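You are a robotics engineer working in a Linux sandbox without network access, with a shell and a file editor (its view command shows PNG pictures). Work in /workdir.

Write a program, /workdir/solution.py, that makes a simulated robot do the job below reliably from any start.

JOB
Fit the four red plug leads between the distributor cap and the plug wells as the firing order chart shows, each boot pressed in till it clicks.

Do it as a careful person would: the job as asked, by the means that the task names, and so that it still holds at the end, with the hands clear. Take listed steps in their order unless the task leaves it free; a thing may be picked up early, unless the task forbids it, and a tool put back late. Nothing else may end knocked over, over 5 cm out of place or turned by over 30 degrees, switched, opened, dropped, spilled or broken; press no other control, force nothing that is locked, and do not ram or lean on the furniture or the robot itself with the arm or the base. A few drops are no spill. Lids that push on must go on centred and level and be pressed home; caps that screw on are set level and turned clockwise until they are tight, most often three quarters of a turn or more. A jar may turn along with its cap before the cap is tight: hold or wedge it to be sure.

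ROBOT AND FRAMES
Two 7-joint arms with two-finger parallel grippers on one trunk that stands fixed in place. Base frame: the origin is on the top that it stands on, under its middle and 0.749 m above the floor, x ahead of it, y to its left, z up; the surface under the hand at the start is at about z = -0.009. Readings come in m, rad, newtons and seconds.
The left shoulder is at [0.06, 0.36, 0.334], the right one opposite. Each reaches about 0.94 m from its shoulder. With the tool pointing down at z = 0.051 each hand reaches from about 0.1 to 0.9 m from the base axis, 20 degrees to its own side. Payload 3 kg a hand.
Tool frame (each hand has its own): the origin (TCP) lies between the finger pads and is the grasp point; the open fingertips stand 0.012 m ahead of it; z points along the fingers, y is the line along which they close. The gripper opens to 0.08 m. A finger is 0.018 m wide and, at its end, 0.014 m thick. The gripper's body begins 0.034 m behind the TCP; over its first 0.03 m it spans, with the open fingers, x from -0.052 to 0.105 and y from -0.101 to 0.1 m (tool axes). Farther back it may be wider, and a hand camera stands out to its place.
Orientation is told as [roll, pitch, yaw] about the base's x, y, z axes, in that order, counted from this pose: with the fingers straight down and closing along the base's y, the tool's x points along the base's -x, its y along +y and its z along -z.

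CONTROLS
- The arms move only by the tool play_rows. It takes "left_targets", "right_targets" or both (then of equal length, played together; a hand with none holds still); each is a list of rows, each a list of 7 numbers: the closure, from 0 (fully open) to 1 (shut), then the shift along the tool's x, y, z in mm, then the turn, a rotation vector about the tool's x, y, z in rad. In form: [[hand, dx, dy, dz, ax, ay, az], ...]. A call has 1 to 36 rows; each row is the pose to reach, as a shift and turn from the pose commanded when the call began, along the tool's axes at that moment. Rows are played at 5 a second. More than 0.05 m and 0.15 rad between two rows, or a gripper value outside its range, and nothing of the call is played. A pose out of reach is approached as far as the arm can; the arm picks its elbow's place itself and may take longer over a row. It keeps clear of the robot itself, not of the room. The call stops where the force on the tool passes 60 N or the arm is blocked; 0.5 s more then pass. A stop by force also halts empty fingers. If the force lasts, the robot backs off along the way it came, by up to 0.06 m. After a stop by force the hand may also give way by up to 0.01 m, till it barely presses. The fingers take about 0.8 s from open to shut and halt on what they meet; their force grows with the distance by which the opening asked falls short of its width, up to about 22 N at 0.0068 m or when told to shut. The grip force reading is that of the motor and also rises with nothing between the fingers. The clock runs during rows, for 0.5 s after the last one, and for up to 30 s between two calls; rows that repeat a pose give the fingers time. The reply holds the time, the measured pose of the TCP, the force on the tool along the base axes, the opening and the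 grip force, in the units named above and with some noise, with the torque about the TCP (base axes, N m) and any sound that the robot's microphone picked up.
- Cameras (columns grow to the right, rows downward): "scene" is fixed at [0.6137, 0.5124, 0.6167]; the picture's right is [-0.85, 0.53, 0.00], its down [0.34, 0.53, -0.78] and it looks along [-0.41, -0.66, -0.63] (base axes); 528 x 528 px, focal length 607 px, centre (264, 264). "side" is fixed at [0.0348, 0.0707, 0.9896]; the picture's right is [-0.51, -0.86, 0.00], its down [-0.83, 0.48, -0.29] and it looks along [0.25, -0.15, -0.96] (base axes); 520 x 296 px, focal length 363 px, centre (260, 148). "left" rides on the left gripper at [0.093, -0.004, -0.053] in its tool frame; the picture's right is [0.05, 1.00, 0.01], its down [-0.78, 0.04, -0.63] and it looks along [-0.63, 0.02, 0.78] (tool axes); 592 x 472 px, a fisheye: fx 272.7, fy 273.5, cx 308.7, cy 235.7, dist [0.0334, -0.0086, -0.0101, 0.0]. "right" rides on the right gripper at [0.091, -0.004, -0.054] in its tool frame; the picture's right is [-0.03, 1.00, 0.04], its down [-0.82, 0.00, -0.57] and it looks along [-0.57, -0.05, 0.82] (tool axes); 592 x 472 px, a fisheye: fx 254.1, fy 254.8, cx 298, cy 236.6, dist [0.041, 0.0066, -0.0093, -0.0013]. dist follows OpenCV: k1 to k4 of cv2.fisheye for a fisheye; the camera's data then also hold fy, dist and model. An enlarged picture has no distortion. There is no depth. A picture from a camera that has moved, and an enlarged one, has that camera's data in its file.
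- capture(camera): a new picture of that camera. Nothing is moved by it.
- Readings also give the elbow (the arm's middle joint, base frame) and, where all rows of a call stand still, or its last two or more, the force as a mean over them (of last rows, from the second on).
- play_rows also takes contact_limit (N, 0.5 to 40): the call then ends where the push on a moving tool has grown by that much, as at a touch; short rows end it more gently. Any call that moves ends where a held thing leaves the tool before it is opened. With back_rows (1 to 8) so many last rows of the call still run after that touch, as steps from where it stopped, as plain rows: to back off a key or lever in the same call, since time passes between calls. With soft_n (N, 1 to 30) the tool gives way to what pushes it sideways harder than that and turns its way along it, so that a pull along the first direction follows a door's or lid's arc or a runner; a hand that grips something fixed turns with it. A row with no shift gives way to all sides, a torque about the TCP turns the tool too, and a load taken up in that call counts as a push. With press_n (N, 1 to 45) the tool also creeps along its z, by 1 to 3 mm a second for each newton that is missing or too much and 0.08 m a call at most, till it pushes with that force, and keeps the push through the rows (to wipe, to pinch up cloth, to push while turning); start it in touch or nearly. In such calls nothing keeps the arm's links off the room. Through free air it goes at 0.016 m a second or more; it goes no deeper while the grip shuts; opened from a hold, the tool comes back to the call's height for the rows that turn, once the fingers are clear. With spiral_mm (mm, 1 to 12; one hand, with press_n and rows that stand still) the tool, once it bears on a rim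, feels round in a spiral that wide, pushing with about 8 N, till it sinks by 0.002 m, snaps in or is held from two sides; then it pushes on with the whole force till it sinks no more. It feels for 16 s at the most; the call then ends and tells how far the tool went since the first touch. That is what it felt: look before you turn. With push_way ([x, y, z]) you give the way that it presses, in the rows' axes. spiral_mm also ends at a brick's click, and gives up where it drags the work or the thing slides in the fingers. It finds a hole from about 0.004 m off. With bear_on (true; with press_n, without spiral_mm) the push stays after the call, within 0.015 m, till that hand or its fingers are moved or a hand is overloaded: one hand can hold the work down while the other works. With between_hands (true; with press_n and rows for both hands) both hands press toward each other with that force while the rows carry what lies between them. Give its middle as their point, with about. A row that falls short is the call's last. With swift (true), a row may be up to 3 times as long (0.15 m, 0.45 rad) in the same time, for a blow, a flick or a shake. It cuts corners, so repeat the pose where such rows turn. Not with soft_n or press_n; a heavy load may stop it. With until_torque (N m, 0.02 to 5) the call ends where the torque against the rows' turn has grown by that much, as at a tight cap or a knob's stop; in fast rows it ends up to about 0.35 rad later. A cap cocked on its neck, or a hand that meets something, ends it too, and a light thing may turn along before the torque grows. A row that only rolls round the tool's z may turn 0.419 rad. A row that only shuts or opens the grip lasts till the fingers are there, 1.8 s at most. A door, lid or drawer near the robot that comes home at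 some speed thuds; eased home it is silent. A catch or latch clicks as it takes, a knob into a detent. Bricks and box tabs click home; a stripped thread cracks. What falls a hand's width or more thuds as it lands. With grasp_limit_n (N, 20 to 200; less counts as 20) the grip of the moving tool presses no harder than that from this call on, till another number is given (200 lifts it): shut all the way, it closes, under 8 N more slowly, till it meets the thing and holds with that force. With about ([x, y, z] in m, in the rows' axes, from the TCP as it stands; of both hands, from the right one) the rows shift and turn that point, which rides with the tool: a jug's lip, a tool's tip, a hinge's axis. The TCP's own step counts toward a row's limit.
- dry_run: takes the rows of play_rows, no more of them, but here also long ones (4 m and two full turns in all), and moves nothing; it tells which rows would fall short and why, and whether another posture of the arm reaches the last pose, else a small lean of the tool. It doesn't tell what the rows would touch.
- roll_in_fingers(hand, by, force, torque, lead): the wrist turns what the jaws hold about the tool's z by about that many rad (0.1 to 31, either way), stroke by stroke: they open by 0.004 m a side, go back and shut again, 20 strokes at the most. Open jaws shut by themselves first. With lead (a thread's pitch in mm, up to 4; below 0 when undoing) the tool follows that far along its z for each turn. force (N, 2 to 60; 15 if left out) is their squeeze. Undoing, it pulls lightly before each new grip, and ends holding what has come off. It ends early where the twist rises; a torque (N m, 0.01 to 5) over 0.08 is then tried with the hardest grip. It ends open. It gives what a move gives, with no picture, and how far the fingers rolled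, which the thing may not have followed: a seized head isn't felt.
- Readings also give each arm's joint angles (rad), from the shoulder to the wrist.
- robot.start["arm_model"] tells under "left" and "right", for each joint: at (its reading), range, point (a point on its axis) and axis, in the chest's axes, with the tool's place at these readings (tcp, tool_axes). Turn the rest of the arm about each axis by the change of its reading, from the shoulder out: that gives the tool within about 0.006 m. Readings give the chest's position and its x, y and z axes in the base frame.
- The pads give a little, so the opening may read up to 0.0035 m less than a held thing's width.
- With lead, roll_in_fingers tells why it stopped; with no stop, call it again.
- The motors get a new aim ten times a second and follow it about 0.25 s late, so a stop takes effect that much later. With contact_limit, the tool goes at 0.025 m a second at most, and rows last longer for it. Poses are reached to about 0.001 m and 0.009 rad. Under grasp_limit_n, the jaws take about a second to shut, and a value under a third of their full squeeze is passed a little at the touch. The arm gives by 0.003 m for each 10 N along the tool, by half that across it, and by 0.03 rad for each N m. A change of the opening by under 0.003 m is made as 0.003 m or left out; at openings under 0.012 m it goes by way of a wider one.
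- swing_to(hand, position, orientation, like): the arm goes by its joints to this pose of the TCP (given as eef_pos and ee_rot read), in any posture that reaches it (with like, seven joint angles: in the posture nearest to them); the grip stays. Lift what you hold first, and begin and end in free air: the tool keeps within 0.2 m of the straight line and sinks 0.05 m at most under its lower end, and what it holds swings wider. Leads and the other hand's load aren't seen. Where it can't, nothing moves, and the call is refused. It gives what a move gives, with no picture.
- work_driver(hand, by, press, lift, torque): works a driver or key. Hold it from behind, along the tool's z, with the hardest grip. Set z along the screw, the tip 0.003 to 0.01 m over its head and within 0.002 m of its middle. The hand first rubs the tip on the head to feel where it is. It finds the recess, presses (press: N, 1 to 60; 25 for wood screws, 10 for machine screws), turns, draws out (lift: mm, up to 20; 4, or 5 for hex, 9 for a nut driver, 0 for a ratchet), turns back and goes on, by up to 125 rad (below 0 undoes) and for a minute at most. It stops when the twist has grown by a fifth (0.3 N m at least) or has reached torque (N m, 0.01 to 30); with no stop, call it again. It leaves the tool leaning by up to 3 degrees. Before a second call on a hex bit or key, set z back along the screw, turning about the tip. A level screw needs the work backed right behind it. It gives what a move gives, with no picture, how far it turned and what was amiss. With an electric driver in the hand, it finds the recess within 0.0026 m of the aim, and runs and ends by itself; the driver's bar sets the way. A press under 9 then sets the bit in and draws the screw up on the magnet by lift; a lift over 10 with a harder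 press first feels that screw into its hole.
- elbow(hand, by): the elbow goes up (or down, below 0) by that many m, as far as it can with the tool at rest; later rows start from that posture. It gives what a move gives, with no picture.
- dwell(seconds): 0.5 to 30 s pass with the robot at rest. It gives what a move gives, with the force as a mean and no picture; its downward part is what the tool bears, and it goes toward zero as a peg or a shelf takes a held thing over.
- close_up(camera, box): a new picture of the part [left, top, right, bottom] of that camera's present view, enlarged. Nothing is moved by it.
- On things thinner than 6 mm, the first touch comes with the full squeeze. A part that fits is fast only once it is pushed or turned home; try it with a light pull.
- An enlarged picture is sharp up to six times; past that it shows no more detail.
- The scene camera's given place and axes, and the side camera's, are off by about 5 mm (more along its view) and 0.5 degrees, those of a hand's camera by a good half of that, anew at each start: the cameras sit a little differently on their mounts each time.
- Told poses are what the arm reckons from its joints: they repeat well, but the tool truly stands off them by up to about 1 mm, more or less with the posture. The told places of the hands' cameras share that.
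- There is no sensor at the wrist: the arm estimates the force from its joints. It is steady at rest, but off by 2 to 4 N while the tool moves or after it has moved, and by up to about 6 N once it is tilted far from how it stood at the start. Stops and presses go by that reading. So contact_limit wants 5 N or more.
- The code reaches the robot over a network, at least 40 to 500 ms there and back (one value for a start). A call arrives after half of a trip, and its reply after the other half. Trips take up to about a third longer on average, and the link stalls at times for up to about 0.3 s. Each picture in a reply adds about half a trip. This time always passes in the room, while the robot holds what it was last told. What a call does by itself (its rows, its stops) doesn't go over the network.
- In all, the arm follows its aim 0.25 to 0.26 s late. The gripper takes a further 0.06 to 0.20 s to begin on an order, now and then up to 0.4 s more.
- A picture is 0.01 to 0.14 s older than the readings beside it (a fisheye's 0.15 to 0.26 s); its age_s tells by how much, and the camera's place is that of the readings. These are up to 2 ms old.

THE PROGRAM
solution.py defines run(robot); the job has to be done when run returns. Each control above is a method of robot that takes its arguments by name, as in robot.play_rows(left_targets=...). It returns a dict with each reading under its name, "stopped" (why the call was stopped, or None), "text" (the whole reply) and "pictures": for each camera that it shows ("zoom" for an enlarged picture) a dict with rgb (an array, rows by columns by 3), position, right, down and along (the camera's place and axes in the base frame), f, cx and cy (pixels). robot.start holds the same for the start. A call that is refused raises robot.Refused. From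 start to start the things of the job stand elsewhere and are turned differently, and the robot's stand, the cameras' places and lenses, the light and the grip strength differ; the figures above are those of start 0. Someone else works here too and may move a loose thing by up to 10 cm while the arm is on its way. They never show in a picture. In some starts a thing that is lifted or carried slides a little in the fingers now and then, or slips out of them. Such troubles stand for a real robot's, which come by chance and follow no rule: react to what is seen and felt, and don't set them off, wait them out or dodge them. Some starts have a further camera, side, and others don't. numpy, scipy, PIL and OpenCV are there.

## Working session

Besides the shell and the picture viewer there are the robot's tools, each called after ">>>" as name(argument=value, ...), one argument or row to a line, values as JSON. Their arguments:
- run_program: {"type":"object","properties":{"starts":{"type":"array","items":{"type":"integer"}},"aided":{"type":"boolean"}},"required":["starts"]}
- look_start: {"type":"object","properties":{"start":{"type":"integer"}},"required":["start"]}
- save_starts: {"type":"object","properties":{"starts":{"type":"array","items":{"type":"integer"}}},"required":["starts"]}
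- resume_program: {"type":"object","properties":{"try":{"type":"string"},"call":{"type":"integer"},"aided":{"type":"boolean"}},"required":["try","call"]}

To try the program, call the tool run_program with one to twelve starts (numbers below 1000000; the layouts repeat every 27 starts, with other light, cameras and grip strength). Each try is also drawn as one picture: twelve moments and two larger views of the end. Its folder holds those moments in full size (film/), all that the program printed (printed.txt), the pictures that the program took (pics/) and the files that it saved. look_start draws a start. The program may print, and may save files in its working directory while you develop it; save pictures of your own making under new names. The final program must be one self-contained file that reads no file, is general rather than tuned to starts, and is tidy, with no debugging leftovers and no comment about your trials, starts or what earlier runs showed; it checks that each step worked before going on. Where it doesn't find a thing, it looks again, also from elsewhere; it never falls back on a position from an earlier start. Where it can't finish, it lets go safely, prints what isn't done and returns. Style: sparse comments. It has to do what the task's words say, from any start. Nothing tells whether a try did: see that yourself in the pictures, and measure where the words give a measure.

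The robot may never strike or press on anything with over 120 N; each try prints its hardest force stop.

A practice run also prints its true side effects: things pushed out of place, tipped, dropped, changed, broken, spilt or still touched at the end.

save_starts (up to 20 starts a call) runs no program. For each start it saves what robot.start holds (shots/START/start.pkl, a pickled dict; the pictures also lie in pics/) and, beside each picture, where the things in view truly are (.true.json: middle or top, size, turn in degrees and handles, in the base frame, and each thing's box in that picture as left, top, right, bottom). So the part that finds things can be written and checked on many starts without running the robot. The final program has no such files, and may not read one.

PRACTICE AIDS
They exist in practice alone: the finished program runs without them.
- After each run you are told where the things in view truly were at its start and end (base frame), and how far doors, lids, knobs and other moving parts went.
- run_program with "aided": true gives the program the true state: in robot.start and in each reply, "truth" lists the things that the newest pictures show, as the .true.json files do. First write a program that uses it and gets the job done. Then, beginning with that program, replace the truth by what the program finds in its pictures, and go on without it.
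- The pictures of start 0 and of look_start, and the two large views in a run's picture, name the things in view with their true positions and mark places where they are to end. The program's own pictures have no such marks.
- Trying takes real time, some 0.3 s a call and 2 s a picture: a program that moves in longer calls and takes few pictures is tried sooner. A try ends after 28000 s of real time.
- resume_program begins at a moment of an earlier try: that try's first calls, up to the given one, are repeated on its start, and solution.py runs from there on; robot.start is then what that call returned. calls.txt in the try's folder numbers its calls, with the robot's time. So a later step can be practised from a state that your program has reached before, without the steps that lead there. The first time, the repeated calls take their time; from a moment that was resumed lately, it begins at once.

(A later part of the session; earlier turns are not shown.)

```bash
cd /workdir; ls dev/parts; wc -l dev/parts/*; cat dev/parts/70_plan*; cat dev/parts/80_act*
```

```text
00_geo.py
10_stand.py
15_holes.py
17_chart.py
20_see.py
40_arm.py
45_room.py
50_rig.py
60_survey.py
70_plan.py
80_act.py
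  159 dev/parts/00_geo.py
   60 dev/parts/10_stand.py
   68 dev/parts/15_holes.py
   72 dev/parts/17_chart.py
  381 dev/parts/20_see.py
   91 dev/parts/40_arm.py
   41 dev/parts/45_room.py
  259 dev/parts/50_rig.py
  136 dev/parts/60_survey.py
  245 dev/parts/70_plan.py
  203 dev/parts/80_act.py
 1715 total


# ---------------------------------------------------------------- choosing grasps and ways

@dataclass(eq=False)
class Grasp:
    """`held` is where the boot will sit, in tool axes."""
    pose: Pose
    opening: float
    held: Boot
    cost: float

    @property
    def on_boot(self):
        return norm(self.held.middle) < 0.02

    @property
    def above(self):
        return self.pose.shifted(0.06 * unit(across(UP, self.pose.R[:, 1])))


@dataclass(eq=False)
class Plan:
    hand: str
    boot: Boot
    grasp: Grasp
    path: np.ndarray
    goal: Pose
    cost: float


def grasp_at(boot, point, way, radius, slant, roll, skew, table):
    """The tool leans by `slant` from the lead's axis, rolled about it; the closing fingers take out the skew."""
    down = turn(roll * way) @ unit(across(-UP + [1e-3, 0, 0], way))
    straighten = turn(skew * down)
    way = straighten @ way
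    R = frame(np.cos(slant) * way + abs(np.sin(slant)) * down, np.sign(slant) * way)
    opening = 2 * ((radius + 0.0065) / np.cos(skew) + 0.007 * abs(np.tan(skew)))
    corners = grid([-0.008, 0.008], np.array([-1, 1]) * (opening / 2 + 0.013), [0.012]).reshape(-1, 3) @ R.T
    deepest = (corners @ down).max()
    lifted = (table + 0.0005 - point[2] - corners[:, 2].min()) / max(-down[2], 0.05)
    back = max(deepest - 0.01, lifted)
    if deepest - back < 0.55 * radius:
        return None
    pose = Pose(R, point - back * down)
    held = boot.moved(pose.inverse().then(Pose(straighten, point - straighten @ point)))
    return Grasp(pose, opening, held, 0.5 * abs(roll) + 2 * abs(skew) + 100 * (0.01 - deepest + back))


def hand_costs(rig, hand, poses, openings, margin):
    """What it costs to have the hand at these poses; infinite where it would hit something."""
    R, p = np.array([pose.R for pose in poses]).transpose(0, 2, 1), np.array([pose.p for pose in poses])[:, None]
    shell, fingers = rig.shell[hand], np.array([finger_spheres(opening) for opening in openings])
    body, tips = p + shell[:, :3] @ R, p + fingers[..., :3] @ R
    body_gap = (np.minimum(rig.room(body), body[..., 2] - rig.stand.table) - shell[:, 3]).min(axis=1)
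    tip_gap = (rig.room(tips) - fingers[..., 3]).min(axis=1)
    brush = np.maximum(0, shell[:, 3] + 0.004 - sphere_gap(body, rig.soft)).max(axis=1)
    brush += 3 * np.maximum(0, fingers[..., 3] + 0.004 - sphere_gap(tips, rig.soft)).max(axis=1)
    cost = 40 * brush + ramp(body_gap, 0.012, 0) + 2 * ramp(tip_gap, 0.004, -0.002)
    return np.where((body_gap > margin) & (tip_gap > -0.001), cost, np.inf)


def clear_grasps(rig, hand, grasps):
    grasps = [grasp for grasp in grasps if grasp]
    for height, share in ((0, 1), (0, 0.3), (0.5, 1), (1, 1)):
        if grasps:
            poses = [g.pose.shifted(height * (g.above.p - g.pose.p)) for g in grasps]
            costs = hand_costs(rig, hand, poses, [share * g.opening for g in grasps], 0.003)
            grasps = [Grasp(g.pose, g.opening, g.held, g.cost + c / 2) for g, c in zip(grasps, costs) if c < np.inf]
    return sorted(grasps, key=lambda grasp: grasp.cost)


def seat_pose(held, hole, heading):
    """The tool pose that has the held boot home in a hole, the fingers pointing along `heading`."""
    R = frame(-UP, heading) @ frame(held.way, [0, 0, 1]).T
    return Pose(R, hole - held.kind.plug * UP - R @ held.tip)


def heading_of(pose):
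    return unit(across(pose.R[:, 2], UP))


def waiting_pose(seat, kind):
    return seat.shifted((kind.plug + 0.045) * UP - 0.02 * heading_of(seat))


def seat_options(rig, hand, held, hole):
    """(cost, pose) of the ways to put a held boot home, the best first."""
    angles = np.radians([-70, -57, -45, -36, -28, -22, -17, -12, -6, 0, 6, 12, 17, 22, 28, 36, 45, 57, 70])
    poses = [seat_pose(held, rig.stand.holes[hole], turn(a * UP) @ rig.stand.back) for a in angles]
    openings = [2 * held.kind.radius + 0.007] * len(poses)
    costs = 0.8 * np.abs(angles - (0.25 if hole < 4 else -0.25))
    for lift, back in ((0, 0), (0.012, 0.025), (held.kind.plug + 0.03, 0.01)):
        moved = [pose.shifted(lift * UP - back * heading_of(pose)) for pose in poses]
        costs += hand_costs(rig, hand, moved, openings, 0) / 2
    return [(costs[k], poses[k]) for k in np.argsort(costs) if costs[k] < np.inf]


def wraps_hand(R, p, held, mate):
    """Whether, along these poses, the cable from the held boot to its seated mate gets wound round the hand."""
    x, _, z = unit(np.einsum("nij,ni->nj", R, mate.root + 0.06 * UP - p)).T
    bearing = np.unwrap(np.arctan2(z, -np.sign(held.way[0]) * x))
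    return np.max((-bearing - np.pi / 2) * np.hypot(x, z)) > 0.2


def carry_path(rig, hand, start, end, grasp, mate):
    """Postures that take a held lead from one posture to another on a gentle arc; None if there are none."""
    arm = rig.arms[hand]
    a, b, share = arm.pose(start), arm.pose(end), np.linspace(0, 1, 7)[:, None]
    spin, bow = turn_of(a.R.T @ b.R), 4 * share * (1 - share)
    load = np.vstack([finger_spheres(0.02)] + [grasp.held.balls()] * int(grasp.on_boot))
    seeds = start + share * (end - start)
    for stray, turns in itertools.product((0, 1), (a.R @ turn(share * spin), arm.forward(seeds)[0])):
        detour = (0.02 + 0.4 * abs(b.p[2] - a.p[2])) * UP + stray * rig.random.normal([0.01, 0, 0.05], 0.025)
        q = arm.solve(turns, a.p + share * (b.p - a.p) + bow * detour, seeds, 6)[0]
        fine = np.vstack([np.linspace(u, v, 5) for u, v in zip(q, q[1:])])
        R, p, _, _ = arm.forward(fine)
        turning = norm(turn_of(R[:-1].transpose(0, 2, 1) @ R[1:])).sum()
        if turning > norm(spin) + 1.3 or norm(np.diff(p, axis=0)).sum() > norm(b.p - a.p) + 0.2:
            continue
        if mate.seated and wraps_hand(R, p, grasp.held, mate):
            continue
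        carried = p[:, None] + load[:, :3] @ R.transpose(0, 2, 1)
        gap = (np.minimum(rig.room(carried), carried[..., 2] - rig.stand.table - 0.01) - load[:, 3]).min(axis=1)
        centres, radii = arm.body(fine, np.vstack([load, rig.shell[hand]]))
        brush = (radii - sphere_gap(centres, rig.soft)).max(axis=1)
        if (gap.min() > min(0.01, gap[0] - 0.002, gap[-1] - 0.002) and rig.arm_gap(hand, fine).min() > 0
                and brush.max() < max(0, brush[0], brush[-1]) + 0.008):
            return q
    return None


def working_postures(rig, hand, outer, inner):
    """(cost, posture) for the outer pose, from which the arm can go straight on to the inner one."""
    arm = rig.arms[hand]
    q = rig.postures(hand, outer)[:12]
    further, reached = arm.solve(inner.R, inner.p, q)
    gap = rig.arm_gap(hand, further)
    centres, radii = arm.body(further, np.zeros((0, 4)))
    costs = np.maximum(arm.strain(q), arm.strain(further)) + norm(further - q)
    costs += ramp((rig.room(centres) - radii).min(axis=1), 0.04, 0) + 30 * np.maximum(0, radii - sphere_gap(centres, rig.soft)).max(axis=1)
    return [(costs[k], q[k]) for k in np.flatnonzero(reached & (gap > 0) & (norm(further - q) < 1))]


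def best_plan(rig, hand, boot, mate, choices):
    """The cheapest way to carry out one of the choices, each a grasp with its (cost, outer pose, goal) ends."""
    pairs, known = [], {}
    for grasp, ends in choices:
        starts = working_postures(rig, hand, grasp.above, grasp.pose)
        for cost, outer, goal in ends if starts else ():
            key = tuple(np.round(np.append(goal.R, goal.p), 2))
            if key not in known:
                known[key] = working_postures(rig, hand, outer, goal)
            found = [(grasp.cost + cost + a + b + 0.2 * norm(q - r), grasp, goal, q, r)
                     for (a, q), (b, r) in itertools.product(starts, known[key]) if np.abs(q - r).max() < 3.6]
            pairs += sorted(found, key=lambda pair: pair[0])[:3]
    for cost, grasp, goal, q, r in sorted(pairs, key=lambda pair: pair[0])[:120]:
        path = carry_path(rig, hand, q, r, grasp, mate)
        if path is not None:
            return Plan(hand, boot, grasp, path, goal, cost)
    return None


def varied(items, pose_of, count, angle):
    """The first few items whose poses differ."""
    chosen = []
    for item in items:
        pose = pose_of(item)
        if len(chosen) < count and all(norm(turn_of(pose_of(c).R.T @ pose.R)) + 10 * norm(pose_of(c).p - pose.p) > angle
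                                       for c in chosen):
            chosen.append(item)
    return chosen


def plan_fitting(rig, hand, boot, mate, hole):
    kind = boot.kind
    point = boot.at(kind.plug + (0.0168 if kind.name == "short" else 0.0205))
    rolls = np.arange(-180, 180, 15) if abs(boot.way[2]) > 0.2 else (0, -8, 8)
    angles = np.radians(list(itertools.product((50, 57, 64), rolls, (0, -15, 15, -28, 28))))
    grasps = clear_grasps(rig, hand, [grasp_at(boot, point, boot.way, kind.radius, *a, rig.stand.table) for a in angles])
    choices = []
    for grasp in dict.fromkeys(grasps[:3] + varied(grasps, lambda g: g.pose, 10, 0.2) + varied(grasps, lambda g: g.pose, 5, 0.7)):
        seats = seat_options(rig, hand, grasp.held, hole)
        choices.append((grasp, [(cost, waiting_pose(seat, kind), seat) for cost, seat in seats]))
    dbg("  plan", hand, kind.name, boot.tip, "grasps", len(grasps), "seats", [len(c[1]) for c in choices])
    return best_plan(rig, hand, boot, mate, choices)


def resting_places(rig, lead, boot, hole):
    """A few poses on the bench from which the boot can be taken and fitted."""
    stand, kind = rig.stand, boot.kind
    mate = lead.mate(boot)
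    outward = 1 if kind.name == "short" else -1
    options = []
    for place in grid(np.arange(-0.26, -0.07, 0.02), np.arange(-0.3, 0.42, 0.03), [kind.radius]).reshape(-1, 3):
        middle = stand.pose.world(place)
        span = across(middle - mate.root, UP)
        way = unit(span) if mate.seated else unit(unit(span) + across(boot.way, UP))
        wanted = 0.85 * lead.length if mate.seated else np.clip(norm(span), lead.length + 0.03, lead.length + 0.1)
        cost = 30 * abs(norm(span) - wanted) + 5 * norm(middle - boot.middle) - outward * way @ stand.pose.R[:, 1]
        if norm(middle - boot.middle) > 0.03 and not (mate.seated and norm(span) > 0.9 * lead.length):
            options.append((cost, Boot(kind, middle + way * (kind.plug + kind.body) / 2, way)))
    grasps = [grasp_at(b, b.middle, b.way, kind.radius, 1.0, 0, 0, stand.table) for _, b in options]
    costs = np.array([cost for cost, _ in options]) + rig.random.uniform(0, 0.5, len(options))
    for shift in np.array([[0, 0, 0], [0.015, 0, 0], [-0.015, 0, 0], [0, 0.02, 0], [0, -0.02, 0]]):
        costs += np.minimum(hand_costs(rig, "left", [g.pose.shifted(shift) for g in grasps], [0.04] * len(grasps), 0.003), 3)
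    places = []
    for k in np.argsort(costs)[:12]:
        if len(places) < 3 and any(plan_fitting(rig, hand, options[k][1], mate, hole) for hand in HANDS[::-outward]):
            places.append((costs[k], options[k][1]))
    return places


def plan_shifting(rig, hand, lead, boot, places):
    """Take the boot any way round, or else its cable, and lay it at one of the places."""
    table = rig.stand.table
    line = lead.line if boot is lead.short else lead.line[::-1]
    holds = [(0, boot.middle, boot.way, boot.kind.radius)]
    holds += [(1.5 + 0.12 * k, line[k - 1:k + 2].mean(axis=0), unit(line[k - 2] - line[k + 2]), CABLE_RADIUS)
              for k in range(2, len(line) - 3, 3)]
    grasps = []
    for cost, point, way, radius in holds:
        rolls = (0, -20, 20, -40, 40) if point[2] > table + 0.018 else (0,)
        for slant, roll, skew in np.radians(list(itertools.product((52, 70, 90, -70, 110, 128, -90, -110, -128),
                                                                  rolls, (0, -25, 25, -50, 50)))):
            grasp = grasp_at(boot, np.maximum(point, [-9, -9, table + radius]), way, radius, slant, roll, skew, table)
            if grasp:
                grasp.cost += cost + abs(np.cos(slant)) * (3 if cost else 0.5)
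                grasps.append(grasp)
    choices = []
    for grasp in varied(clear_grasps(rig, hand, grasps), lambda g: g.pose, 8, 0.7):
        ends = []
        for cost, place in places:
            lying = grasp.held.moved(grasp.pose)
            full = frame(place.way, UP) @ frame(lying.way, -grasp.pose.R[:, 2]).T
            for share in (1, 0.5):
                R = turn(share * turn_of(full)) @ grasp.pose.R
                goal = Pose(R, place.middle - R @ grasp.held.middle)
                goal.p[2] = table + 0.004 - (finger_spheres(0.03)[:, :3] @ R.T)[:, 2].min() + 0.0045
                extra = hand_costs(rig, hand, [goal], [0.03], 0.003)[0]
                if extra < np.inf:
                    ends.append((cost + extra + (1 - share) * 2 * norm(turn_of(full)), goal.shifted(0.05 * UP), goal))
        choices.append((grasp, sorted(ends, key=lambda end: end[0])[:3]))
    dbg("  shift", hand, len(grasps), [len(c[1]) for c in choices])
    return best_plan(rig, hand, boot, lead.mate(boot), choices)


# ---------------------------------------------------------------- handling a boot

def pick_up(rig, plan):
    hand, grasp, boot = plan.hand, plan.grasp, plan.boot
    on_boot = norm(grasp.held.middle) < 0.02
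    rig.park(other_hand(hand))
    rig.grip(hand, grasp.opening)
    rig.travel(hand, plan.path[:1])
    goal, rise = grasp.pose, grasp.above.p - grasp.pose.p
    if on_boot:
        view = rig.zoom(hand, boot.middle, 0.06)
        seen = fit_boot([view], boot, [0.003, 0.003, 0], [0.06, 0.06, 0])
        dbg("PRE", seen.score, seen.middle - boot.middle, seen.way - boot.way)
        keep("pre%03d" % len(rig.robot.calls), (view, boot, seen))
        if seen.score < 0.35 or norm(seen.middle - boot.middle) > 0.008 or norm(seen.way - boot.way) > 0.25:
            raise Trouble("the boot is no longer where it was")
        goal = goal.shifted(seen.middle - boot.middle)
    if rig.slide(hand, goal.shifted(0.35 * rise), step=0.012):
        raise Trouble("the hand met something on its way down")
    rig.slide(hand, goal, step=0.004, contact_limit=8)
    if norm(rig.pose(hand).p - goal.p) > 0.005:
        raise Trouble("the hand did not get down to the lead")
    width = rig.grip(hand, 0)
    thickness = 2 * (boot.kind.radius if on_boot else CABLE_RADIUS)
    dbg("WIDTH", width, thickness)
    if not thickness - 0.005 < width < thickness + 0.005:
        raise Trouble("the fingers did not close on the lead")
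    if rig.slide(hand, grasp.above, step=0.012):
        raise Trouble("the lead was lost while lifting it")
    rig.follow(hand, plan.path[1:])


def look_in_hand(rig, hand, held, cameras):
    """Where the boot really sits in the fingers."""
    if rig.width(hand) < 2 * held.kind.radius - 0.005:
        raise Trouble("the boot slipped out of the fingers")
    pose = rig.pose(hand)
    views = [rig.zoom(camera, pose.world(held.at(0.4 * held.kind.length)), 0.8 * held.kind.length) for camera in cameras]
    for view in views:
        features(view)
        view.pose = pose.inverse().then(view.pose)
    seen = measure_held(views, held)
    A = frame(held.way, [0, 1, 0])
    dbg("HELD", len(views), "%.2f" % seen.score, "tip", ((seen.tip - held.tip) @ A * 1000).round(1), "tilt", np.degrees(seen.way @ A)[:2].round(1))
    keep("held%03d" % len(rig.robot.calls), (views, held, seen, pose))
    if seen.score < 0.12:
        raise Trouble("the boot is not seen in the fingers")
    return seen


def hover(rig, hand, held, mouth, height):
    """Hold the boot upright with its tip at that height over a hole; gives the pose that has it home."""
    for swerve in (0, 0.1, -0.1, 0.2, -0.2, 0.35, -0.35, 0.5, -0.5):
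        pose = rig.pose(hand)
        seat = seat_pose(held, mouth, turn(swerve * UP) @ heading_of(pose))
        heights = [max(height, (pose.world(held.tip)[2] - mouth[2] + height) / 2), height]
        stages = [seat.shifted((held.kind.plug + h) * UP) for h in heights]
        if hand_costs(rig, hand, [seat.shifted(0.003 * UP)], [rig.width(hand)], -0.003)[0] < np.inf and rig.can_slide(hand, *stages, seat):
            rig.insist(rig.slide(hand, *stages, step=0.005, contact_limit=20))
            return seat
    raise Trouble("the boot cannot be brought upright over its hole")


def press(rig, hand, seat):
    """Feel for the hole and push the boot in; tells whether it clicked."""
    rig.sounds, down = "", (seat.R.T @ -UP).tolist()
    rig.play(hand, [rig.pose(hand)] * 11, press_n=28, spiral_mm=4, push_way=down)
    off = rig.pose(hand).p - seat.p
    dbg("PRESS", rig.sounds, (off @ frame(UP, heading_of(seat)) * 1000).round(1))
    if "snap" not in rig.sounds and norm(off[:2]) < 0.004 and -0.004 < off[2] < 0.008:
        rig.play(hand, [rig.pose(hand)] * 8, press_n=45, push_way=down)
        dbg("PRESS2", rig.sounds, ((rig.pose(hand).p - seat.p) @ frame(UP, heading_of(seat)) * 1000).round(1))
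    return "snap" in rig.sounds


def insert(rig, plan, hole):
    hand, held, mouth = plan.hand, plan.grasp.held, rig.stand.holes[hole]
    cameras = HANDS if rig.watch(other_hand(hand), rig.pose(hand).world(held.at(0.005)), heading_of(plan.goal)) else [hand]
    for _ in range(3):
        held = look_in_hand(rig, hand, held, cameras)
        hover(rig, hand, held, mouth, 0.014)
        held = look_in_hand(rig, hand, held, cameras)
        seat = hover(rig, hand, held, mouth, 0.003)
        if press(rig, hand, seat):
            keep("home%03d" % len(rig.robot.calls), ([rig.zoom(c, mouth + 0.012 * UP, 0.04) for c in cameras], hole))
            return Boot(held.kind, mouth - held.kind.plug * UP, -UP, 1.0, hole)
        keep("fail%03d" % len(rig.robot.calls), [rig.zoom(c, mouth, 0.045) for c in cameras])
        pose = rig.pose(hand)
        rig.insist(rig.slide(hand, pose.shifted((seat.p[2] - pose.p[2] + held.kind.plug + 0.025) * UP), step=0.005))
    raise Trouble("the boot did not click")


def put_back(rig, plan):
    """Carry the boot back to where it was taken."""
    hand = plan.hand
    rig.insist(rig.slide(hand, rig.arms[hand].pose(plan.path[-1]), step=0.008))
    rig.park(other_hand(hand))
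    rig.follow(hand, plan.path[-2::-1])
    rig.slide(hand, plan.grasp.pose.shifted(0.003 * UP), step=0.005, contact_limit=7)


def withdraw(rig, hand, away):
    """Let go and move the hand out into free air."""
    rig.grip(hand, rig.width(hand) + 0.009)
    backward = -rig.pose(hand).R[:, 2]
    rig.back_off(hand, 0.035, backward)
    rig.back_off(hand, 0.06, backward + 0.5 * UP + away)


def lay_down(rig, plan):
    rig.slide(plan.hand, plan.goal, step=0.005, contact_limit=7)


def arch(first, second, length):
    """Spheres that roughly cover the cable between two boots."""
    t = np.linspace(0, 1, 30)[:, None]
    for lever in np.arange(0.02, 0.4, 0.01):
        line = ((1 - t) ** 2 * (1 + 2 * t) * first.root + t ** 2 * (3 - 2 * t) * second.root
                - 3 * lever * t * (1 - t) * ((1 - t) * first.way + t * second.way))
        if norm(np.diff(line, axis=0)).sum() > length:
            break
    return np.hstack([line, CABLE_RADIUS + 0.08 * t * (1 - t)])


# ---------------------------------------------------------------- the job

def next_steps(bench, wiring, seated):
    """The (lead, boot, hole) that could be done next, those of leads that lie free first."""
    filled = {boot.hole for boot in seated}
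    for _, tower, well in wiring:
        if tower not in filled:
            return [(lead, lead.short, tower) for lead in sorted(bench.leads, key=bench.burden) if not lead.short.seated]
        if well not in filled:
            return [(lead, lead.long, well) for lead in bench.leads if lead.short.hole == tower and not lead.long.seated]
    return []


def choose(rig, bench, steps):
    """The lead to take, the plan for it and its hole; no hole if it has to be laid elsewhere first."""
    for _, group in itertools.groupby(steps, key=lambda step: bench.burden(step[0]) > 0):
        group, found = list(group), []
        for lead, boot, hole in group:
            rig.hard, rig.soft = bench.obstacles(lead)
            found += [(lead, plan, hole) for plan in (plan_fitting(rig, h, boot, lead.mate(boot), hole) for h in HANDS) if plan]
        for lead, boot, hole in group if not found else ():
            rig.hard, rig.soft = bench.obstacles(lead)
            places = resting_places(rig, lead, boot, hole)
            found += [(lead, plan, None) for plan in (plan_shifting(rig, h, lead, boot, places) for h in HANDS) if plan]
        rig.hard, rig.soft = bench.obstacles()
        if found:
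            return min(found, key=lambda item: item[1].cost)
    raise Trouble("no way to take the next boot")


def carry_out(rig, bench, lead, plan, hole, seated):
    mate = lead.mate(plan.boot)
    try:
        pick_up(rig, plan)
        rig.hard, rig.soft = bench.obstacles(lead)
        if hole is None:
            lay_down(rig, plan)
            return
        try:
            seated.append(insert(rig, plan, hole))
        except Trouble as trouble:
            dbg("TROUBLE0", trouble)
            if rig.width(plan.hand) > CABLE_RADIUS:
                put_back(rig, plan)
            raise
        rig.hard = np.vstack([rig.hard, seated[-1].balls()])
        rig.soft = np.vstack([rig.soft, arch(seated[-1], mate, lead.length)])
    finally:
        if rig.closure[plan.hand] == 1 or norm(rig.pose(plan.hand).p - plan.grasp.pose.p) < 0.05:
            withdraw(rig, plan.hand, 0.5 * unit(across(plan.goal.p - mate.root, UP)))


def work(rig, wiring, seated):
    for turn_number in range(14):
        try:
            views = scan(rig)
            bench = study(views, rig.stand, seated)
            rig.hard, rig.soft = bench.obstacles()
            keep("scan%02d" % turn_number, dict(views=views, stand=rig.stand, seated=seated, boots=bench.boots, cloud=bench.cloud, leads=bench.leads, call=len(rig.robot.calls)))
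            dbg("SCAN", turn_number, " ".join("%s%.2f" % (b.kind.name[0], b.score) for b in bench.boots if not b.seated), [(l.short.hole, l.long.hole, round(float(l.length), 3), int(bench.burden(l))) for l in bench.leads])
            if len(seated) == 8:
                return
            lead, plan, hole = choose(rig, bench, next_steps(bench, wiring, seated))
            dbg("PLAN", hole, plan.boot.kind.name, rig.stand.pose.local(plan.boot.middle).round(3), plan.boot.way.round(2), describe(plan, rig.stand), "#%d" % len(rig.robot.calls))
            carry_out(rig, bench, lead, plan, hole, seated)
        except Trouble as trouble:
            dbg("TROUBLE", trouble)
            print(trouble)


def run(robot):
    rig = Rig(robot)
    locate_stand(rig)
    wiring = read_wiring(rig, measure_stand(rig))
    seated = []
    work(rig, wiring, seated)
    print("seated", len(seated))
```

```bash
cd /workdir; cat dev/parts/00_geo* dev/parts/20_see*
```

```text
"""Fit four plug leads between the distributor cap and the plug wells, as the chart shows."""
import itertools
from dataclasses import dataclass, field

import cv2
import numpy as np
from scipy import ndimage
from scipy.optimize import least_squares, linear_sum_assignment
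from scipy.spatial import cKDTree
from scipy.spatial.transform import Rotation

HANDS = ("left", "right")
UP = np.array([0.0, 0.0, 1.0])
TOOL_DOWN = np.diag([-1.0, 1.0, -1.0])


class Trouble(Exception):
    """A step did not work out."""


def other_hand(hand):
    return HANDS[hand == "left"]


# ---------------------------------------------------------------- geometry

def norm(v):
    return np.sqrt(np.einsum("...i,...i", v, v))


def unit(v):
    v = np.asarray(v, float)
    return v / np.maximum(norm(v), 1e-12)[..., None]


def turn(vector):
    return Rotation.from_rotvec(vector).as_matrix()


def turn_of(matrix):
    return Rotation.from_matrix(matrix).as_rotvec()


def across(v, axis):
    return v - np.sum(v * axis, axis=-1)[..., None] * axis


def frame(z, x):
    z = unit(z)
    x = unit(across(np.asarray(x, float), z))
    return np.stack([x, np.cross(z, x), z], axis=-1)


def grid(*axes):
    return np.stack(np.meshgrid(*axes, indexing="ij"), axis=-1)


@dataclass
class Pose:
    R: np.ndarray
    p: np.ndarray

    def world(self, points):
        return points @ self.R.T + self.p

    def local(self, points):
        return (points - self.p) @ self.R

    def shifted(self, by):
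        return Pose(self.R, self.p + by)

    def then(self, other):
        return Pose(self.R @ other.R, self.world(other.p))

    def inverse(self):
        return Pose(self.R.T, -self.p @ self.R)

    def line_to(self, goal, step, angle):
        spin = turn_of(self.R.T @ goal.R)
        n = max(1, int(np.ceil(max(norm(goal.p - self.p) / step, norm(spin) / angle))))
        return [Pose(self.R @ turn(spin * k / n), self.p + (goal.p - self.p) * k / n) for k in range(1, n + 1)]


class View:
    """A picture with its camera model; `pose` has the axes right, down and along."""

    def __init__(self, data, camera):
        self.rgb = np.array(data["rgb"], np.float32)
        self.camera = camera
        self.robot, self.maps, self.ridges, self.soft = np.zeros((0, 4)), None, None, {}
        self.f = np.array([data["f"], data.get("fy", data["f"])], float)
        self.c = np.array([data["cx"], data["cy"]], float) - 0.5
        self.dist = np.asarray(data["dist"], float) if data.get("model") == "fisheye" else None
        axes = np.column_stack([data["right"], data["down"], data["along"]])
        self.pose = Pose(turn(turn_of(axes)), np.asarray(data["position"], float))

    def stretch(self, angle):
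        return 1 + sum(k * angle ** (2 * i + 2) for i, k in enumerate(self.dist) if k)

    def project(self, points):
        q = self.pose.local(np.asarray(points, float))
        if self.dist is None:
            scale = 1 / np.maximum(q[..., 2], 1e-4)
        else:
            radius = np.maximum(norm(q[..., :2]), 1e-9)
            angle = np.arctan2(radius, q[..., 2])
            scale = angle * self.stretch(np.minimum(angle, 1.3)) / radius
        return self.c + self.f * q[..., :2] * scale[..., None]

    def rays(self, pixels):
        xy = (np.asarray(pixels, float) - self.c) / self.f
        if self.dist is not None:
            angle = radius = np.maximum(norm(xy), 1e-9)
            for _ in range(8):
                angle = radius / self.stretch(np.minimum(angle, 1.3))
            xy = xy * (np.tan(np.minimum(angle, 1.5)) / radius)[..., None]
        return unit(np.concatenate([xy, np.ones_like(xy[..., :1])], axis=-1)) @ self.pose.R.T

    def on_plane(self, pixels, point, normal=UP):
        rays = self.rays(pixels)
        return self.pose.p + rays * (((point - self.pose.p) @ normal) / (rays @ normal))[..., None]

    def shows(self, pixels, border=2):
        size = np.array(self.rgb.shape[1::-1])
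        inside = (pixels > border) & (pixels < size - 1 - border)
        inside = inside[..., 0] & inside[..., 1]
        if self.dist is not None:
            inside &= norm((pixels - self.c) / self.f) < 1.05
        return inside

    def colours(self, points):
        return sample(self.rgb, self.project(points))


def sample(image, pixels):
    """Bilinear values at any array of pixels; zero outside the picture."""
    flat = np.clip(pixels.reshape(-1, 2), -9, 9000).astype(np.float32)
    rows = np.pad(flat, ((0, -len(flat) % 1024), (0, 0))).reshape(-1, 1024, 2)
    values = cv2.remap(image, rows, None, cv2.INTER_LINEAR)
    return values.reshape((-1,) + image.shape[2:])[:len(flat)].reshape(pixels.shape[:-1] + image.shape[2:])


def blur(image, sigma):
    return cv2.GaussianBlur(np.asarray(image, np.float32), (0, 0), sigma)


def ramp(value, low, high):
    return np.clip((value - low) / (high - low), 0, 1)


def spheres(points, radius):
    points = np.asarray(points, float).reshape(-1, 3)
    return np.column_stack([points, np.full(len(points), radius)])


def sphere_gap(points, balls, far=0.13):
    """Distance from points to the nearest of some spheres, up to `far`."""
    distance, index = cKDTree(balls[:, :3]).query(points, k=3, distance_upper_bound=far)
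    return np.minimum(distance - np.append(balls[:, 3], 0)[index], far).min(axis=-1)


# ---------------------------------------------------------------- cables

CABLE_RADIUS = 0.0035
RIDGE_SCALES = np.array([1.6, 2.6, 4.2, 6.8])


def fused(wide, enlarged):
    """One picture with the field of the first and the detail of the second."""
    axes = dict(zip(("right", "down", "along"), wide.pose.R.T))
    view = View(dict(axes, rgb=0, position=wide.pose.p, f=400, cx=420, cy=350, model="fisheye", dist=[0]), wide.camera)
    points = view.pose.p + view.rays(grid(np.arange(640), np.arange(840))[..., ::-1])
    pixels = enlarged.project(points)
    view.rgb = np.where(enlarged.shows(pixels)[..., None], sample(enlarged.rgb, pixels), wide.colours(points))
    view.robot = wide.robot
    return view


def unhidden(view):
    """Mask of the pixels that the robot does not cover."""
    rows, columns = view.rgb.shape[:2]
    pixels = grid(np.arange(3.5, rows, 8), np.arange(3.5, columns, 8))[..., ::-1]
    centres, radii = view.robot[:, :3] - view.pose.p, view.robot[:, 3]
    ahead = norm(centres) > radii + 0.015
    covered = view.rays(pixels) @ centres[ahead].T > np.sqrt(norm(centres[ahead]) ** 2 - radii[ahead] ** 2)
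    return cv2.resize(np.float32(view.shows(pixels) & ~covered.any(axis=-1)), (columns, rows))


def features(view):
    """Channels that are high on rubber, on brass, on red cable and wherever the view is free."""
    if view.maps is None:
        r, g, b = np.moveaxis(view.rgb, -1, 0)
        light = view.rgb.max(axis=-1) + 1.5 * np.maximum(0, blur(g - (r + b) / 2, 1))
        brass = 0.85 * g - b - 0.5 * np.maximum(0, r - 1.35 * g) - np.maximum(0, g - r)
        view.maps = np.dstack([-light, np.maximum(brass, 0), np.maximum(r - 1.2 * np.maximum(g, b), 0) / 3, unhidden(view)])
    return view.maps


def ridges(view):
    """How much each pixel looks like the middle of a red cable, at four apparent widths; -1 where hidden."""
    if view.ridges is None:
        red, free = features(view)[..., 2], features(view)[..., 3]
        layers = []
        for sigma in RIDGE_SCALES:
            smooth = blur(red, sigma)
            xx, yy, xy = (cv2.Sobel(smooth, -1, *order) / 4 for order in ((2, 0), (0, 2), (1, 1)))
            bend = sigma ** 2 * (np.hypot((xx - yy) / 2, xy) - (xx + yy) / 2)
            layers.append(np.where(free > 0.9, np.tanh(np.maximum(bend, 0) / 11) * ramp(red, 8, 20), -1))
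        view.ridges = np.dstack(layers).astype(np.float32)
    return view.ridges


def cable_seen(view, points):
    values = sample(ridges(view) + 1, view.project(points)) - 1
    size = 0.65 * CABLE_RADIUS * view.f[0] / norm(points - view.pose.p)
    layer = np.searchsorted(np.sqrt(RIDGE_SCALES[1:] * RIDGE_SCALES[:-1]), size)
    return np.take_along_axis(values, layer[..., None], axis=-1)[..., 0]


def cable_score(views, points):
    values = np.array([cable_seen(view, points) for view in views])
    return np.maximum(values, 0).sum(axis=0) / np.maximum(np.sum(values >= 0, axis=0), 0.6 * len(views))


def thinned(points, cell):
    """Indices of the first point in each cell of space, in their order."""
    return np.sort(np.unique(np.floor(points / cell).astype(np.int64) @ [1, 1 << 16, 1 << 32], return_index=True)[1])


def cable_cloud(views, stand):
    """Points on the cables' middle lines."""
    heights = stand.table + np.arange(0.001, 0.33, 0.0025)
    found, scores = [], []
    for view in views:
        ridge = ridges(view)[..., :3].max(axis=-1)
        pixels = np.argwhere((ridge > 0.5) & (ridge > ndimage.maximum_filter(ridge, 3) - 0.02))[::3, ::-1]
        rays = view.rays(pixels)
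        rays = rays[rays[:, 2] < -0.3]
        points = view.pose.p + rays[:, None] * ((heights - view.pose.p[2]) / rays[:, 2:])[..., None]
        misses = np.zeros(points.shape[:2])
        for other in views:
            alive = misses < 2
            misses[alive] += np.abs(cable_seen(other, points[alive])) < 0.1 if alive.any() else 0
        score = np.zeros(points.shape[:2])
        if np.any(misses < 2):
            score[misses < 2] = cable_score(views, points[misses < 2])
        found.append(points[np.arange(len(points)), score.argmax(axis=1)])
        scores.append(score.max(axis=1))
    found, scores = np.vstack(found), np.concatenate(scores)
    found = found[np.argsort(-scores)[:np.sum(scores > 0.55)]]
    found = found[stand_distance(found, stand) > 0.001]
    found = found[thinned(found, 0.003)]
    return found[cKDTree(found).query_ball_point(found, 0.012, return_length=True) > 3]


# ---------------------------------------------------------------- boots

@dataclass
class Kind:
    """A boot's outline: where its chamfer, plug, body and cone end, counted from the tip, and their radii."""
    name: str
    chamfer: float
    plug: float
    body: float
    length: float
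    tip_radius: float
    plug_radius: float
    radius: float
    cone_radius: float
    root_radius: float

    def scaled(self, s):
        return Kind(self.name, *(s * v for v in list(vars(self).values())[1:]))


SHORT = Kind("short", 0.002, 0.0133, 0.035, 0.0462, 0.0022, 0.0036, 0.0078, 0.007, 0.00405)
LONG = Kind("long", 0.002, 0.0318, 0.0618, 0.072, 0.0058, 0.0072, 0.0101, 0.0096, 0.004)


@dataclass(eq=False)
class Boot:
    """`way` points from the cable to the tip."""
    kind: Kind
    tip: np.ndarray
    way: np.ndarray
    score: float = 0.0
    hole: int = None

    @property
    def seated(self):
        return self.hole is not None

    def at(self, distance):
        return self.tip - np.multiply.outer(distance, self.way)

    @property
    def root(self):
        return self.at(self.kind.length)

    @property
    def middle(self):
        return self.at((self.kind.plug + self.kind.body) / 2)

    def balls(self):
        k = self.kind
        plug = np.linspace(k.plug_radius, k.plug, 4)
        body = np.linspace(k.plug + 0.004, k.body, 6)
        return np.vstack([spheres(self.at(plug), k.plug_radius), spheres(self.at(body), k.radius)])

    def moved(self, pose):
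        return Boot(self.kind, pose.world(self.tip), pose.R @ self.way, self.score)


def outline(kind, tips, ways, eye, margin, density=1):
    """Points just inside and outside the edges that boots show to an eye, and the channel that tells them apart."""
    k = kind
    ahead = np.sum((tips - eye) * ways, axis=1)[:, None]
    toward = across(eye - tips, ways)
    reach = np.maximum(norm(toward), 1e-3)[:, None]
    toward = toward / reach
    sideways = np.cross(ways, toward)
    plug = int(k.name == "short")
    slope = (k.root_radius - k.cone_radius) / (k.length - k.body)
    sides = [(t, k.plug_radius, 0, plug) for t in np.linspace(1.5 * k.chamfer, 0.75 * k.plug, density * (4 - plug))]
    sides += [(t, k.radius, 0, 0) for t in np.linspace(k.plug + 0.001, k.body - 0.001, 5 * density)]
    sides += [(k.length - d, k.root_radius - slope * d, slope, 0) for d in np.linspace(0, 0.009, density + 2)[1:-1]]
    sides += [(k.length + 0.006, CABLE_RADIUS, 0, 2)]
    edges = [(t, r, np.clip((r + m * (ahead - t)) / reach, -1, 1), 0, 1, channel) for t, r, m, channel in sides]
    behind = np.sign(ahead - k.plug)
    blunt = np.abs(ahead) > reach
    edges += [(k.chamfer * blunt, np.where(blunt, k.plug_radius, k.tip_radius), np.sign(ahead) * c, -1, 0, plug)
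              for c in (0.99, 0.85)]
    edges += [(k.plug, k.radius, behind * (0.5 + 0.2 * plug), -1, 0.3, 0)]
    edges += [(k.length, k.root_radius, c + 0 * ahead, -1, 0, 2) for c in (0.99, 0.93)]
    edges += [(k.plug, np.where(behind > 0, k.radius, k.plug_radius), 0.98 + 0 * ahead, 1, 0, 1)] * plug
    t, r, cos, along, out, channel = (np.hstack([np.broadcast_to(v, ahead.shape) for v in column] * 2)[..., None]
                                      for column in zip(*edges))
    sin = np.sqrt(1 - cos ** 2) * np.repeat([1, -1], len(edges))[:, None]
    radial = cos * toward[:, None] + sin * sideways[:, None]
    points = tips[:, None] - t * ways[:, None] + r * radial
    step = margin * (out * radial - along * ways[:, None])
    return np.stack([points - step, points + step]), channel[0, :, 0]


def boot_scores(views, kind, tips, ways, margin):
    total = count = 0
    for view in views:
        sigma = max(0.7, round(0.6 * margin * view.f[0] / np.median(norm(tips - view.pose.p))))
        if sigma not in view.soft:
            view.soft[sigma] = blur(features(view), sigma)
        points, channel = outline(kind, tips, ways, view.pose.p, margin)
        values = sample(view.soft[sigma], view.project(points))
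        inner, outer = values[:, :, np.arange(len(channel)), channel]
        contrast = np.maximum((inner - outer) / (np.abs(inner - outer) + 6), -0.3)
        contrast = np.where(channel == 0, np.minimum(contrast, ramp(inner, -130, -80)), contrast)
        contrast -= (channel != 2) * ramp(values[0, ..., 2], 15, 35) * 0.5
        free = values[..., 3].min(axis=0)
        total = total + np.mean(free * contrast + (1 - free) * 0.1, axis=1)
        count = count + np.mean(free + (1 - free) * 0.3, axis=1)
    return total / count


def best_views(views, point, count):
    def merit(view):
        return sample(features(view), view.project(point))[3] * view.f[0] / norm(point - view.pose.p)

    return sorted(views, key=merit)[-count:]


def fit_boot(views, boot, shift, tilt, margins=(0.003, 0.002, 0.0013, 0.0013), tries=150):
    """The pose near a guess that best matches the pictures; shift and tilt are the spreads searched, per axis."""
    random = np.random.default_rng(1)
    half = boot.kind.length / 2
    mean = np.concatenate([boot.at(half), boot.way])
    root = np.diag(np.concatenate([np.broadcast_to(shift, 3), np.broadcast_to(tilt, 3)]))
    covariance = root @ root
    for margin in np.repeat(margins, 2):
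        x = np.vstack([mean, random.multivariate_normal(mean, covariance, tries)])
        x[:, 3:] = unit(x[:, 3:])
        scores = boot_scores(views, boot.kind, x[:, :3] + half * x[:, 3:], x[:, 3:], margin)
        best = x[np.argsort(-scores)[:12]]
        covariance = 0.85 * (best - mean).T @ (best - mean) / len(best) + 0.1 * covariance
        mean, tries = best.mean(axis=0), min(tries, 150)
    way = unit(mean[3:])
    tip = mean[:3] + half * way
    return Boot(boot.kind, tip, way, boot_scores(views, boot.kind, tip[None], way[None], margins[-1])[0])


def true_edges(view, boot, reach):
    """Where the picture has the boot's edges, within `reach` of its outline: pixels, normals and weights."""
    points, channel = outline(boot.kind, boot.tip[None], boot.way[None], view.pose.p, reach, 4)
    inner, outer = view.project(points[:, 0])
    share, rows = np.linspace(0, 1, 61), np.arange(len(inner))
    pixels = inner[:, None] + share[:, None] * (outer - inner)[:, None]
    pace = 60 / norm(outer - inner)[:, None]
    signal = sample(blur(features(view), 1.2), pixels)[rows, :, channel]
    steep = norm(np.gradient(sample(blur(view.rgb, 1), pixels), axis=1)) * pace
    steep = ndimage.gaussian_filter1d(steep, 0.7 * pace.mean(), axis=1)
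    falling = np.maximum(-np.gradient(signal, axis=1) * pace, 0)
    peak = np.argmax(np.sqrt(steep * falling) * np.exp(-6 * (share - 0.5) ** 2), axis=1)
    around = steep * (np.abs(np.arange(61) - peak[:, None]) < 3 * pace)
    mass = np.maximum(around - 0.6 * around.max(axis=1)[:, None], 1e-9)
    found = inner + (mass @ share / mass.sum(axis=1))[:, None] * (outer - inner)
    weights = ramp(steep[rows, peak], 3, 25) * ramp(falling[rows, peak], 0.5, 2) * sample(features(view), found)[:, 3]
    return found, unit(outer - inner), weights


def measure_held(views, guess):
    """The boot's pose in the fingers, from pictures in tool axes; its score is the share of its edges that fit."""
    kind, grip = guess.kind, guess.tip @ guess.way
    axes = frame(guess.way, [0, 1, 0])
    spread = np.array([0.001, 0.002, 0.005, 0.03, 0.13])

    def posed(x):
        way = unit(guess.way + x[..., 3:] @ axes[:, :2].T)
        return Boot(kind, guess.at(grip) + x[..., :3] @ axes.T + grip * way, way)

    def misses(x, edges):
        boot = posed(x[None])
        pixels = [view.project(outline(kind, boot.tip, boot.way, view.pose.p, 0, 4)[0][0, 0]) for view in views]
        return np.array([np.sum((at - found) * normals, axis=1) * norm(view.pose.p) / view.f[0]
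                         for view, at, (found, normals, _) in zip(views, pixels, edges)])

    def residuals(x, edges, weights, noise):
        off = misses(x, edges) / noise
        return np.append(0.5 * weights * off / np.sqrt(1 + off ** 2 / 4), x / spread)

    starts = np.random.default_rng(4).normal(0, spread, (6000, 5))
    scores = boot_scores(views, kind, posed(starts).tip, posed(starts).way, 0.0015)
    fits = []
    for x in starts[np.argsort(0.005 * norm(starts / spread) ** 2 - scores)[:5]]:
        for reach, noise in ((0.003, 5e-4), (0.002, 3e-4), (0.0015, 2e-4)):
            edges = [true_edges(view, posed(x), reach) for view in views]
            weights = np.array([edge[2] for edge in edges])
            x = least_squares(residuals, x, x_scale=spread, max_nfev=6, args=(edges, weights, noise)).x
        fits.append(posed(x))
        fits[-1].score = np.mean(np.sqrt(weights) * np.exp(-(misses(x, edges) / 5e-4) ** 2))
    return max(fits, key=lambda boot: boot.score)


def find_boots(views, cloud, kinds, known):
    """The boots at the cables' ends, other than the known ones."""
    tree = cKDTree(cloud)
    roots = cloud[thinned(cloud, 0.005)]
    ways = np.array([np.linalg.svd(cloud[near] - cloud[near].mean(axis=0), full_matrices=False)[2][0]
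                     for near in tree.query_ball_point(roots, 0.016)])
    roots, ways = np.repeat(np.vstack([roots, roots]), 40, axis=0), np.repeat(np.vstack([ways, -ways]), 40, axis=0)
    random = np.random.default_rng(2)
    roots = roots + ways * random.uniform(0, 0.007, (len(ways), 1))
    ways = unit(ways + random.normal(0, 0.2, ways.shape))
    cores = roots[:, None] + ways[:, None] * np.array([[0.006], [0.016], [0.028]])
    values = np.array([sample(features(view), view.project(cores)) for view in views])
    light = np.sum(np.minimum(-values[..., 0], 110) * values[..., 3], axis=(0, 2)) + 110
    keep = np.argsort(light / (values[..., 3].sum(axis=(0, 2)) + 1))[:2500]
    roots, ways = roots[keep], ways[keep]
    candidates = []
    for kind in kinds:
        tips = roots + kind.length * ways
        scores = boot_scores(views, kind, tips, ways, 0.003)
        for boot in known:
            scores[norm(roots - boot.root) < 0.012] = -1
        for _ in range(10):
            k = scores.argmax()
            if scores[k] < 0.15:
                break
            near = best_views(views, tips[k], 5)
            fan = unit(ways[k] + random.normal(0, 0.15, (500, 3)))
            ends = roots[k] + random.normal(0, 0.0015, fan.shape) + kind.length * fan
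            best = boot_scores(near, kind, ends, fan, 0.003).argmax()
            candidates.append(fit_boot(near, Boot(kind, ends[best], fan[best]), 0.002, 0.08))
            scores[norm(roots - roots[k]) + 0.02 * norm(ways - ways[k]) < 0.022] = -1
    boots = []
    for boot in sorted(candidates, key=lambda boot: -boot.score):
        others = known + boots
        apart = all(sphere_gap(boot.balls()[:, :3], other.balls()).min() > 0 for other in others)
        if boot.score > 0.3 and apart and sum(other.kind.name == boot.kind.name for other in others) < 4:
            boots.append(boot)
    return boots


# ---------------------------------------------------------------- whole leads

STEP = 0.008


@dataclass(eq=False)
class Lead:
    short: Boot
    long: Boot
    line: np.ndarray

    @property
    def length(self):
        return norm(np.diff(self.line, axis=0)).sum()

    def mate(self, boot):
        return self.long if boot.kind.name == "short" else self.short


def follow_cable(views, start, ends, boots):
    """Smooth lines along red cable from one boot to any of the others, as (end, cost, line)."""
    random = np.random.default_rng(3)
    cover = np.vstack([boot.balls() for boot in boots])
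    lines, ways, costs, arrivals = start.root[None, None], -start.way[None], np.zeros(1), []
    for _ in range(int(0.52 / STEP)):
        parent = random.integers(0, len(ways), 5000)
        new = unit(ways[parent] + random.normal(0, 0.2, (len(parent), 3)))
        points = lines[parent, -1] + STEP * new
        miss = 1 - ramp(cable_score(views, points), 0.15, 0.75)
        miss *= np.where(sphere_gap(points, cover) < 0.008, 0.5, 1)
        total = costs[parent] + miss + 1.5 * norm(new - ways[parent]) ** 2
        keep = np.argsort(total)
        keep = keep[thinned(points[keep] + 0.012 * new[keep], 0.004)[:250]]
        lines, ways, costs = np.hstack([lines[parent[keep]], points[keep, None]]), new[keep], total[keep]
        for k, end in enumerate(ends):
            off = lines[:, -1] - end.root
            final = costs + (norm(across(off, end.way)) / 0.004) ** 2 + 3 * norm(ways - end.way) ** 2
            final[norm(off) > STEP] = np.inf
            if final.min() < np.inf:
                arrivals.append((k, final.min(), np.vstack([lines[final.argmin(), :-1], end.root])))
    return arrivals


def link_boots(views, boots, length=None):
    """Pair short and long boots along their cables, which are all of one length."""
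    shorts, longs = ([boot for boot in boots if boot.kind.name == name] for name in ("short", "long"))
    options = [(i, j, cost / len(line), Lead(short, longs[j], line)) for i, short in enumerate(shorts)
               for j, cost, line in follow_cable(views, short, longs, boots)]
    if not options:
        return []
    if length is None:
        clearest = {i: lead.length for i, _, _, lead in sorted(options, key=lambda option: -option[2])}
        length = np.median(list(clearest.values()))
    costs, leads = np.ones((len(shorts), len(longs))), {}
    for i, j, cost, lead in options:
        cost += 0.1 * ((lead.length - length) / 0.025) ** 2
        if cost < costs[i, j]:
            costs[i, j], leads[i, j] = cost, lead
    dbg('links', costs.round(2).tolist(), length)
    return [leads[pair] for pair in zip(*linear_sum_assignment(costs)) if costs[pair] < 0.7]
```

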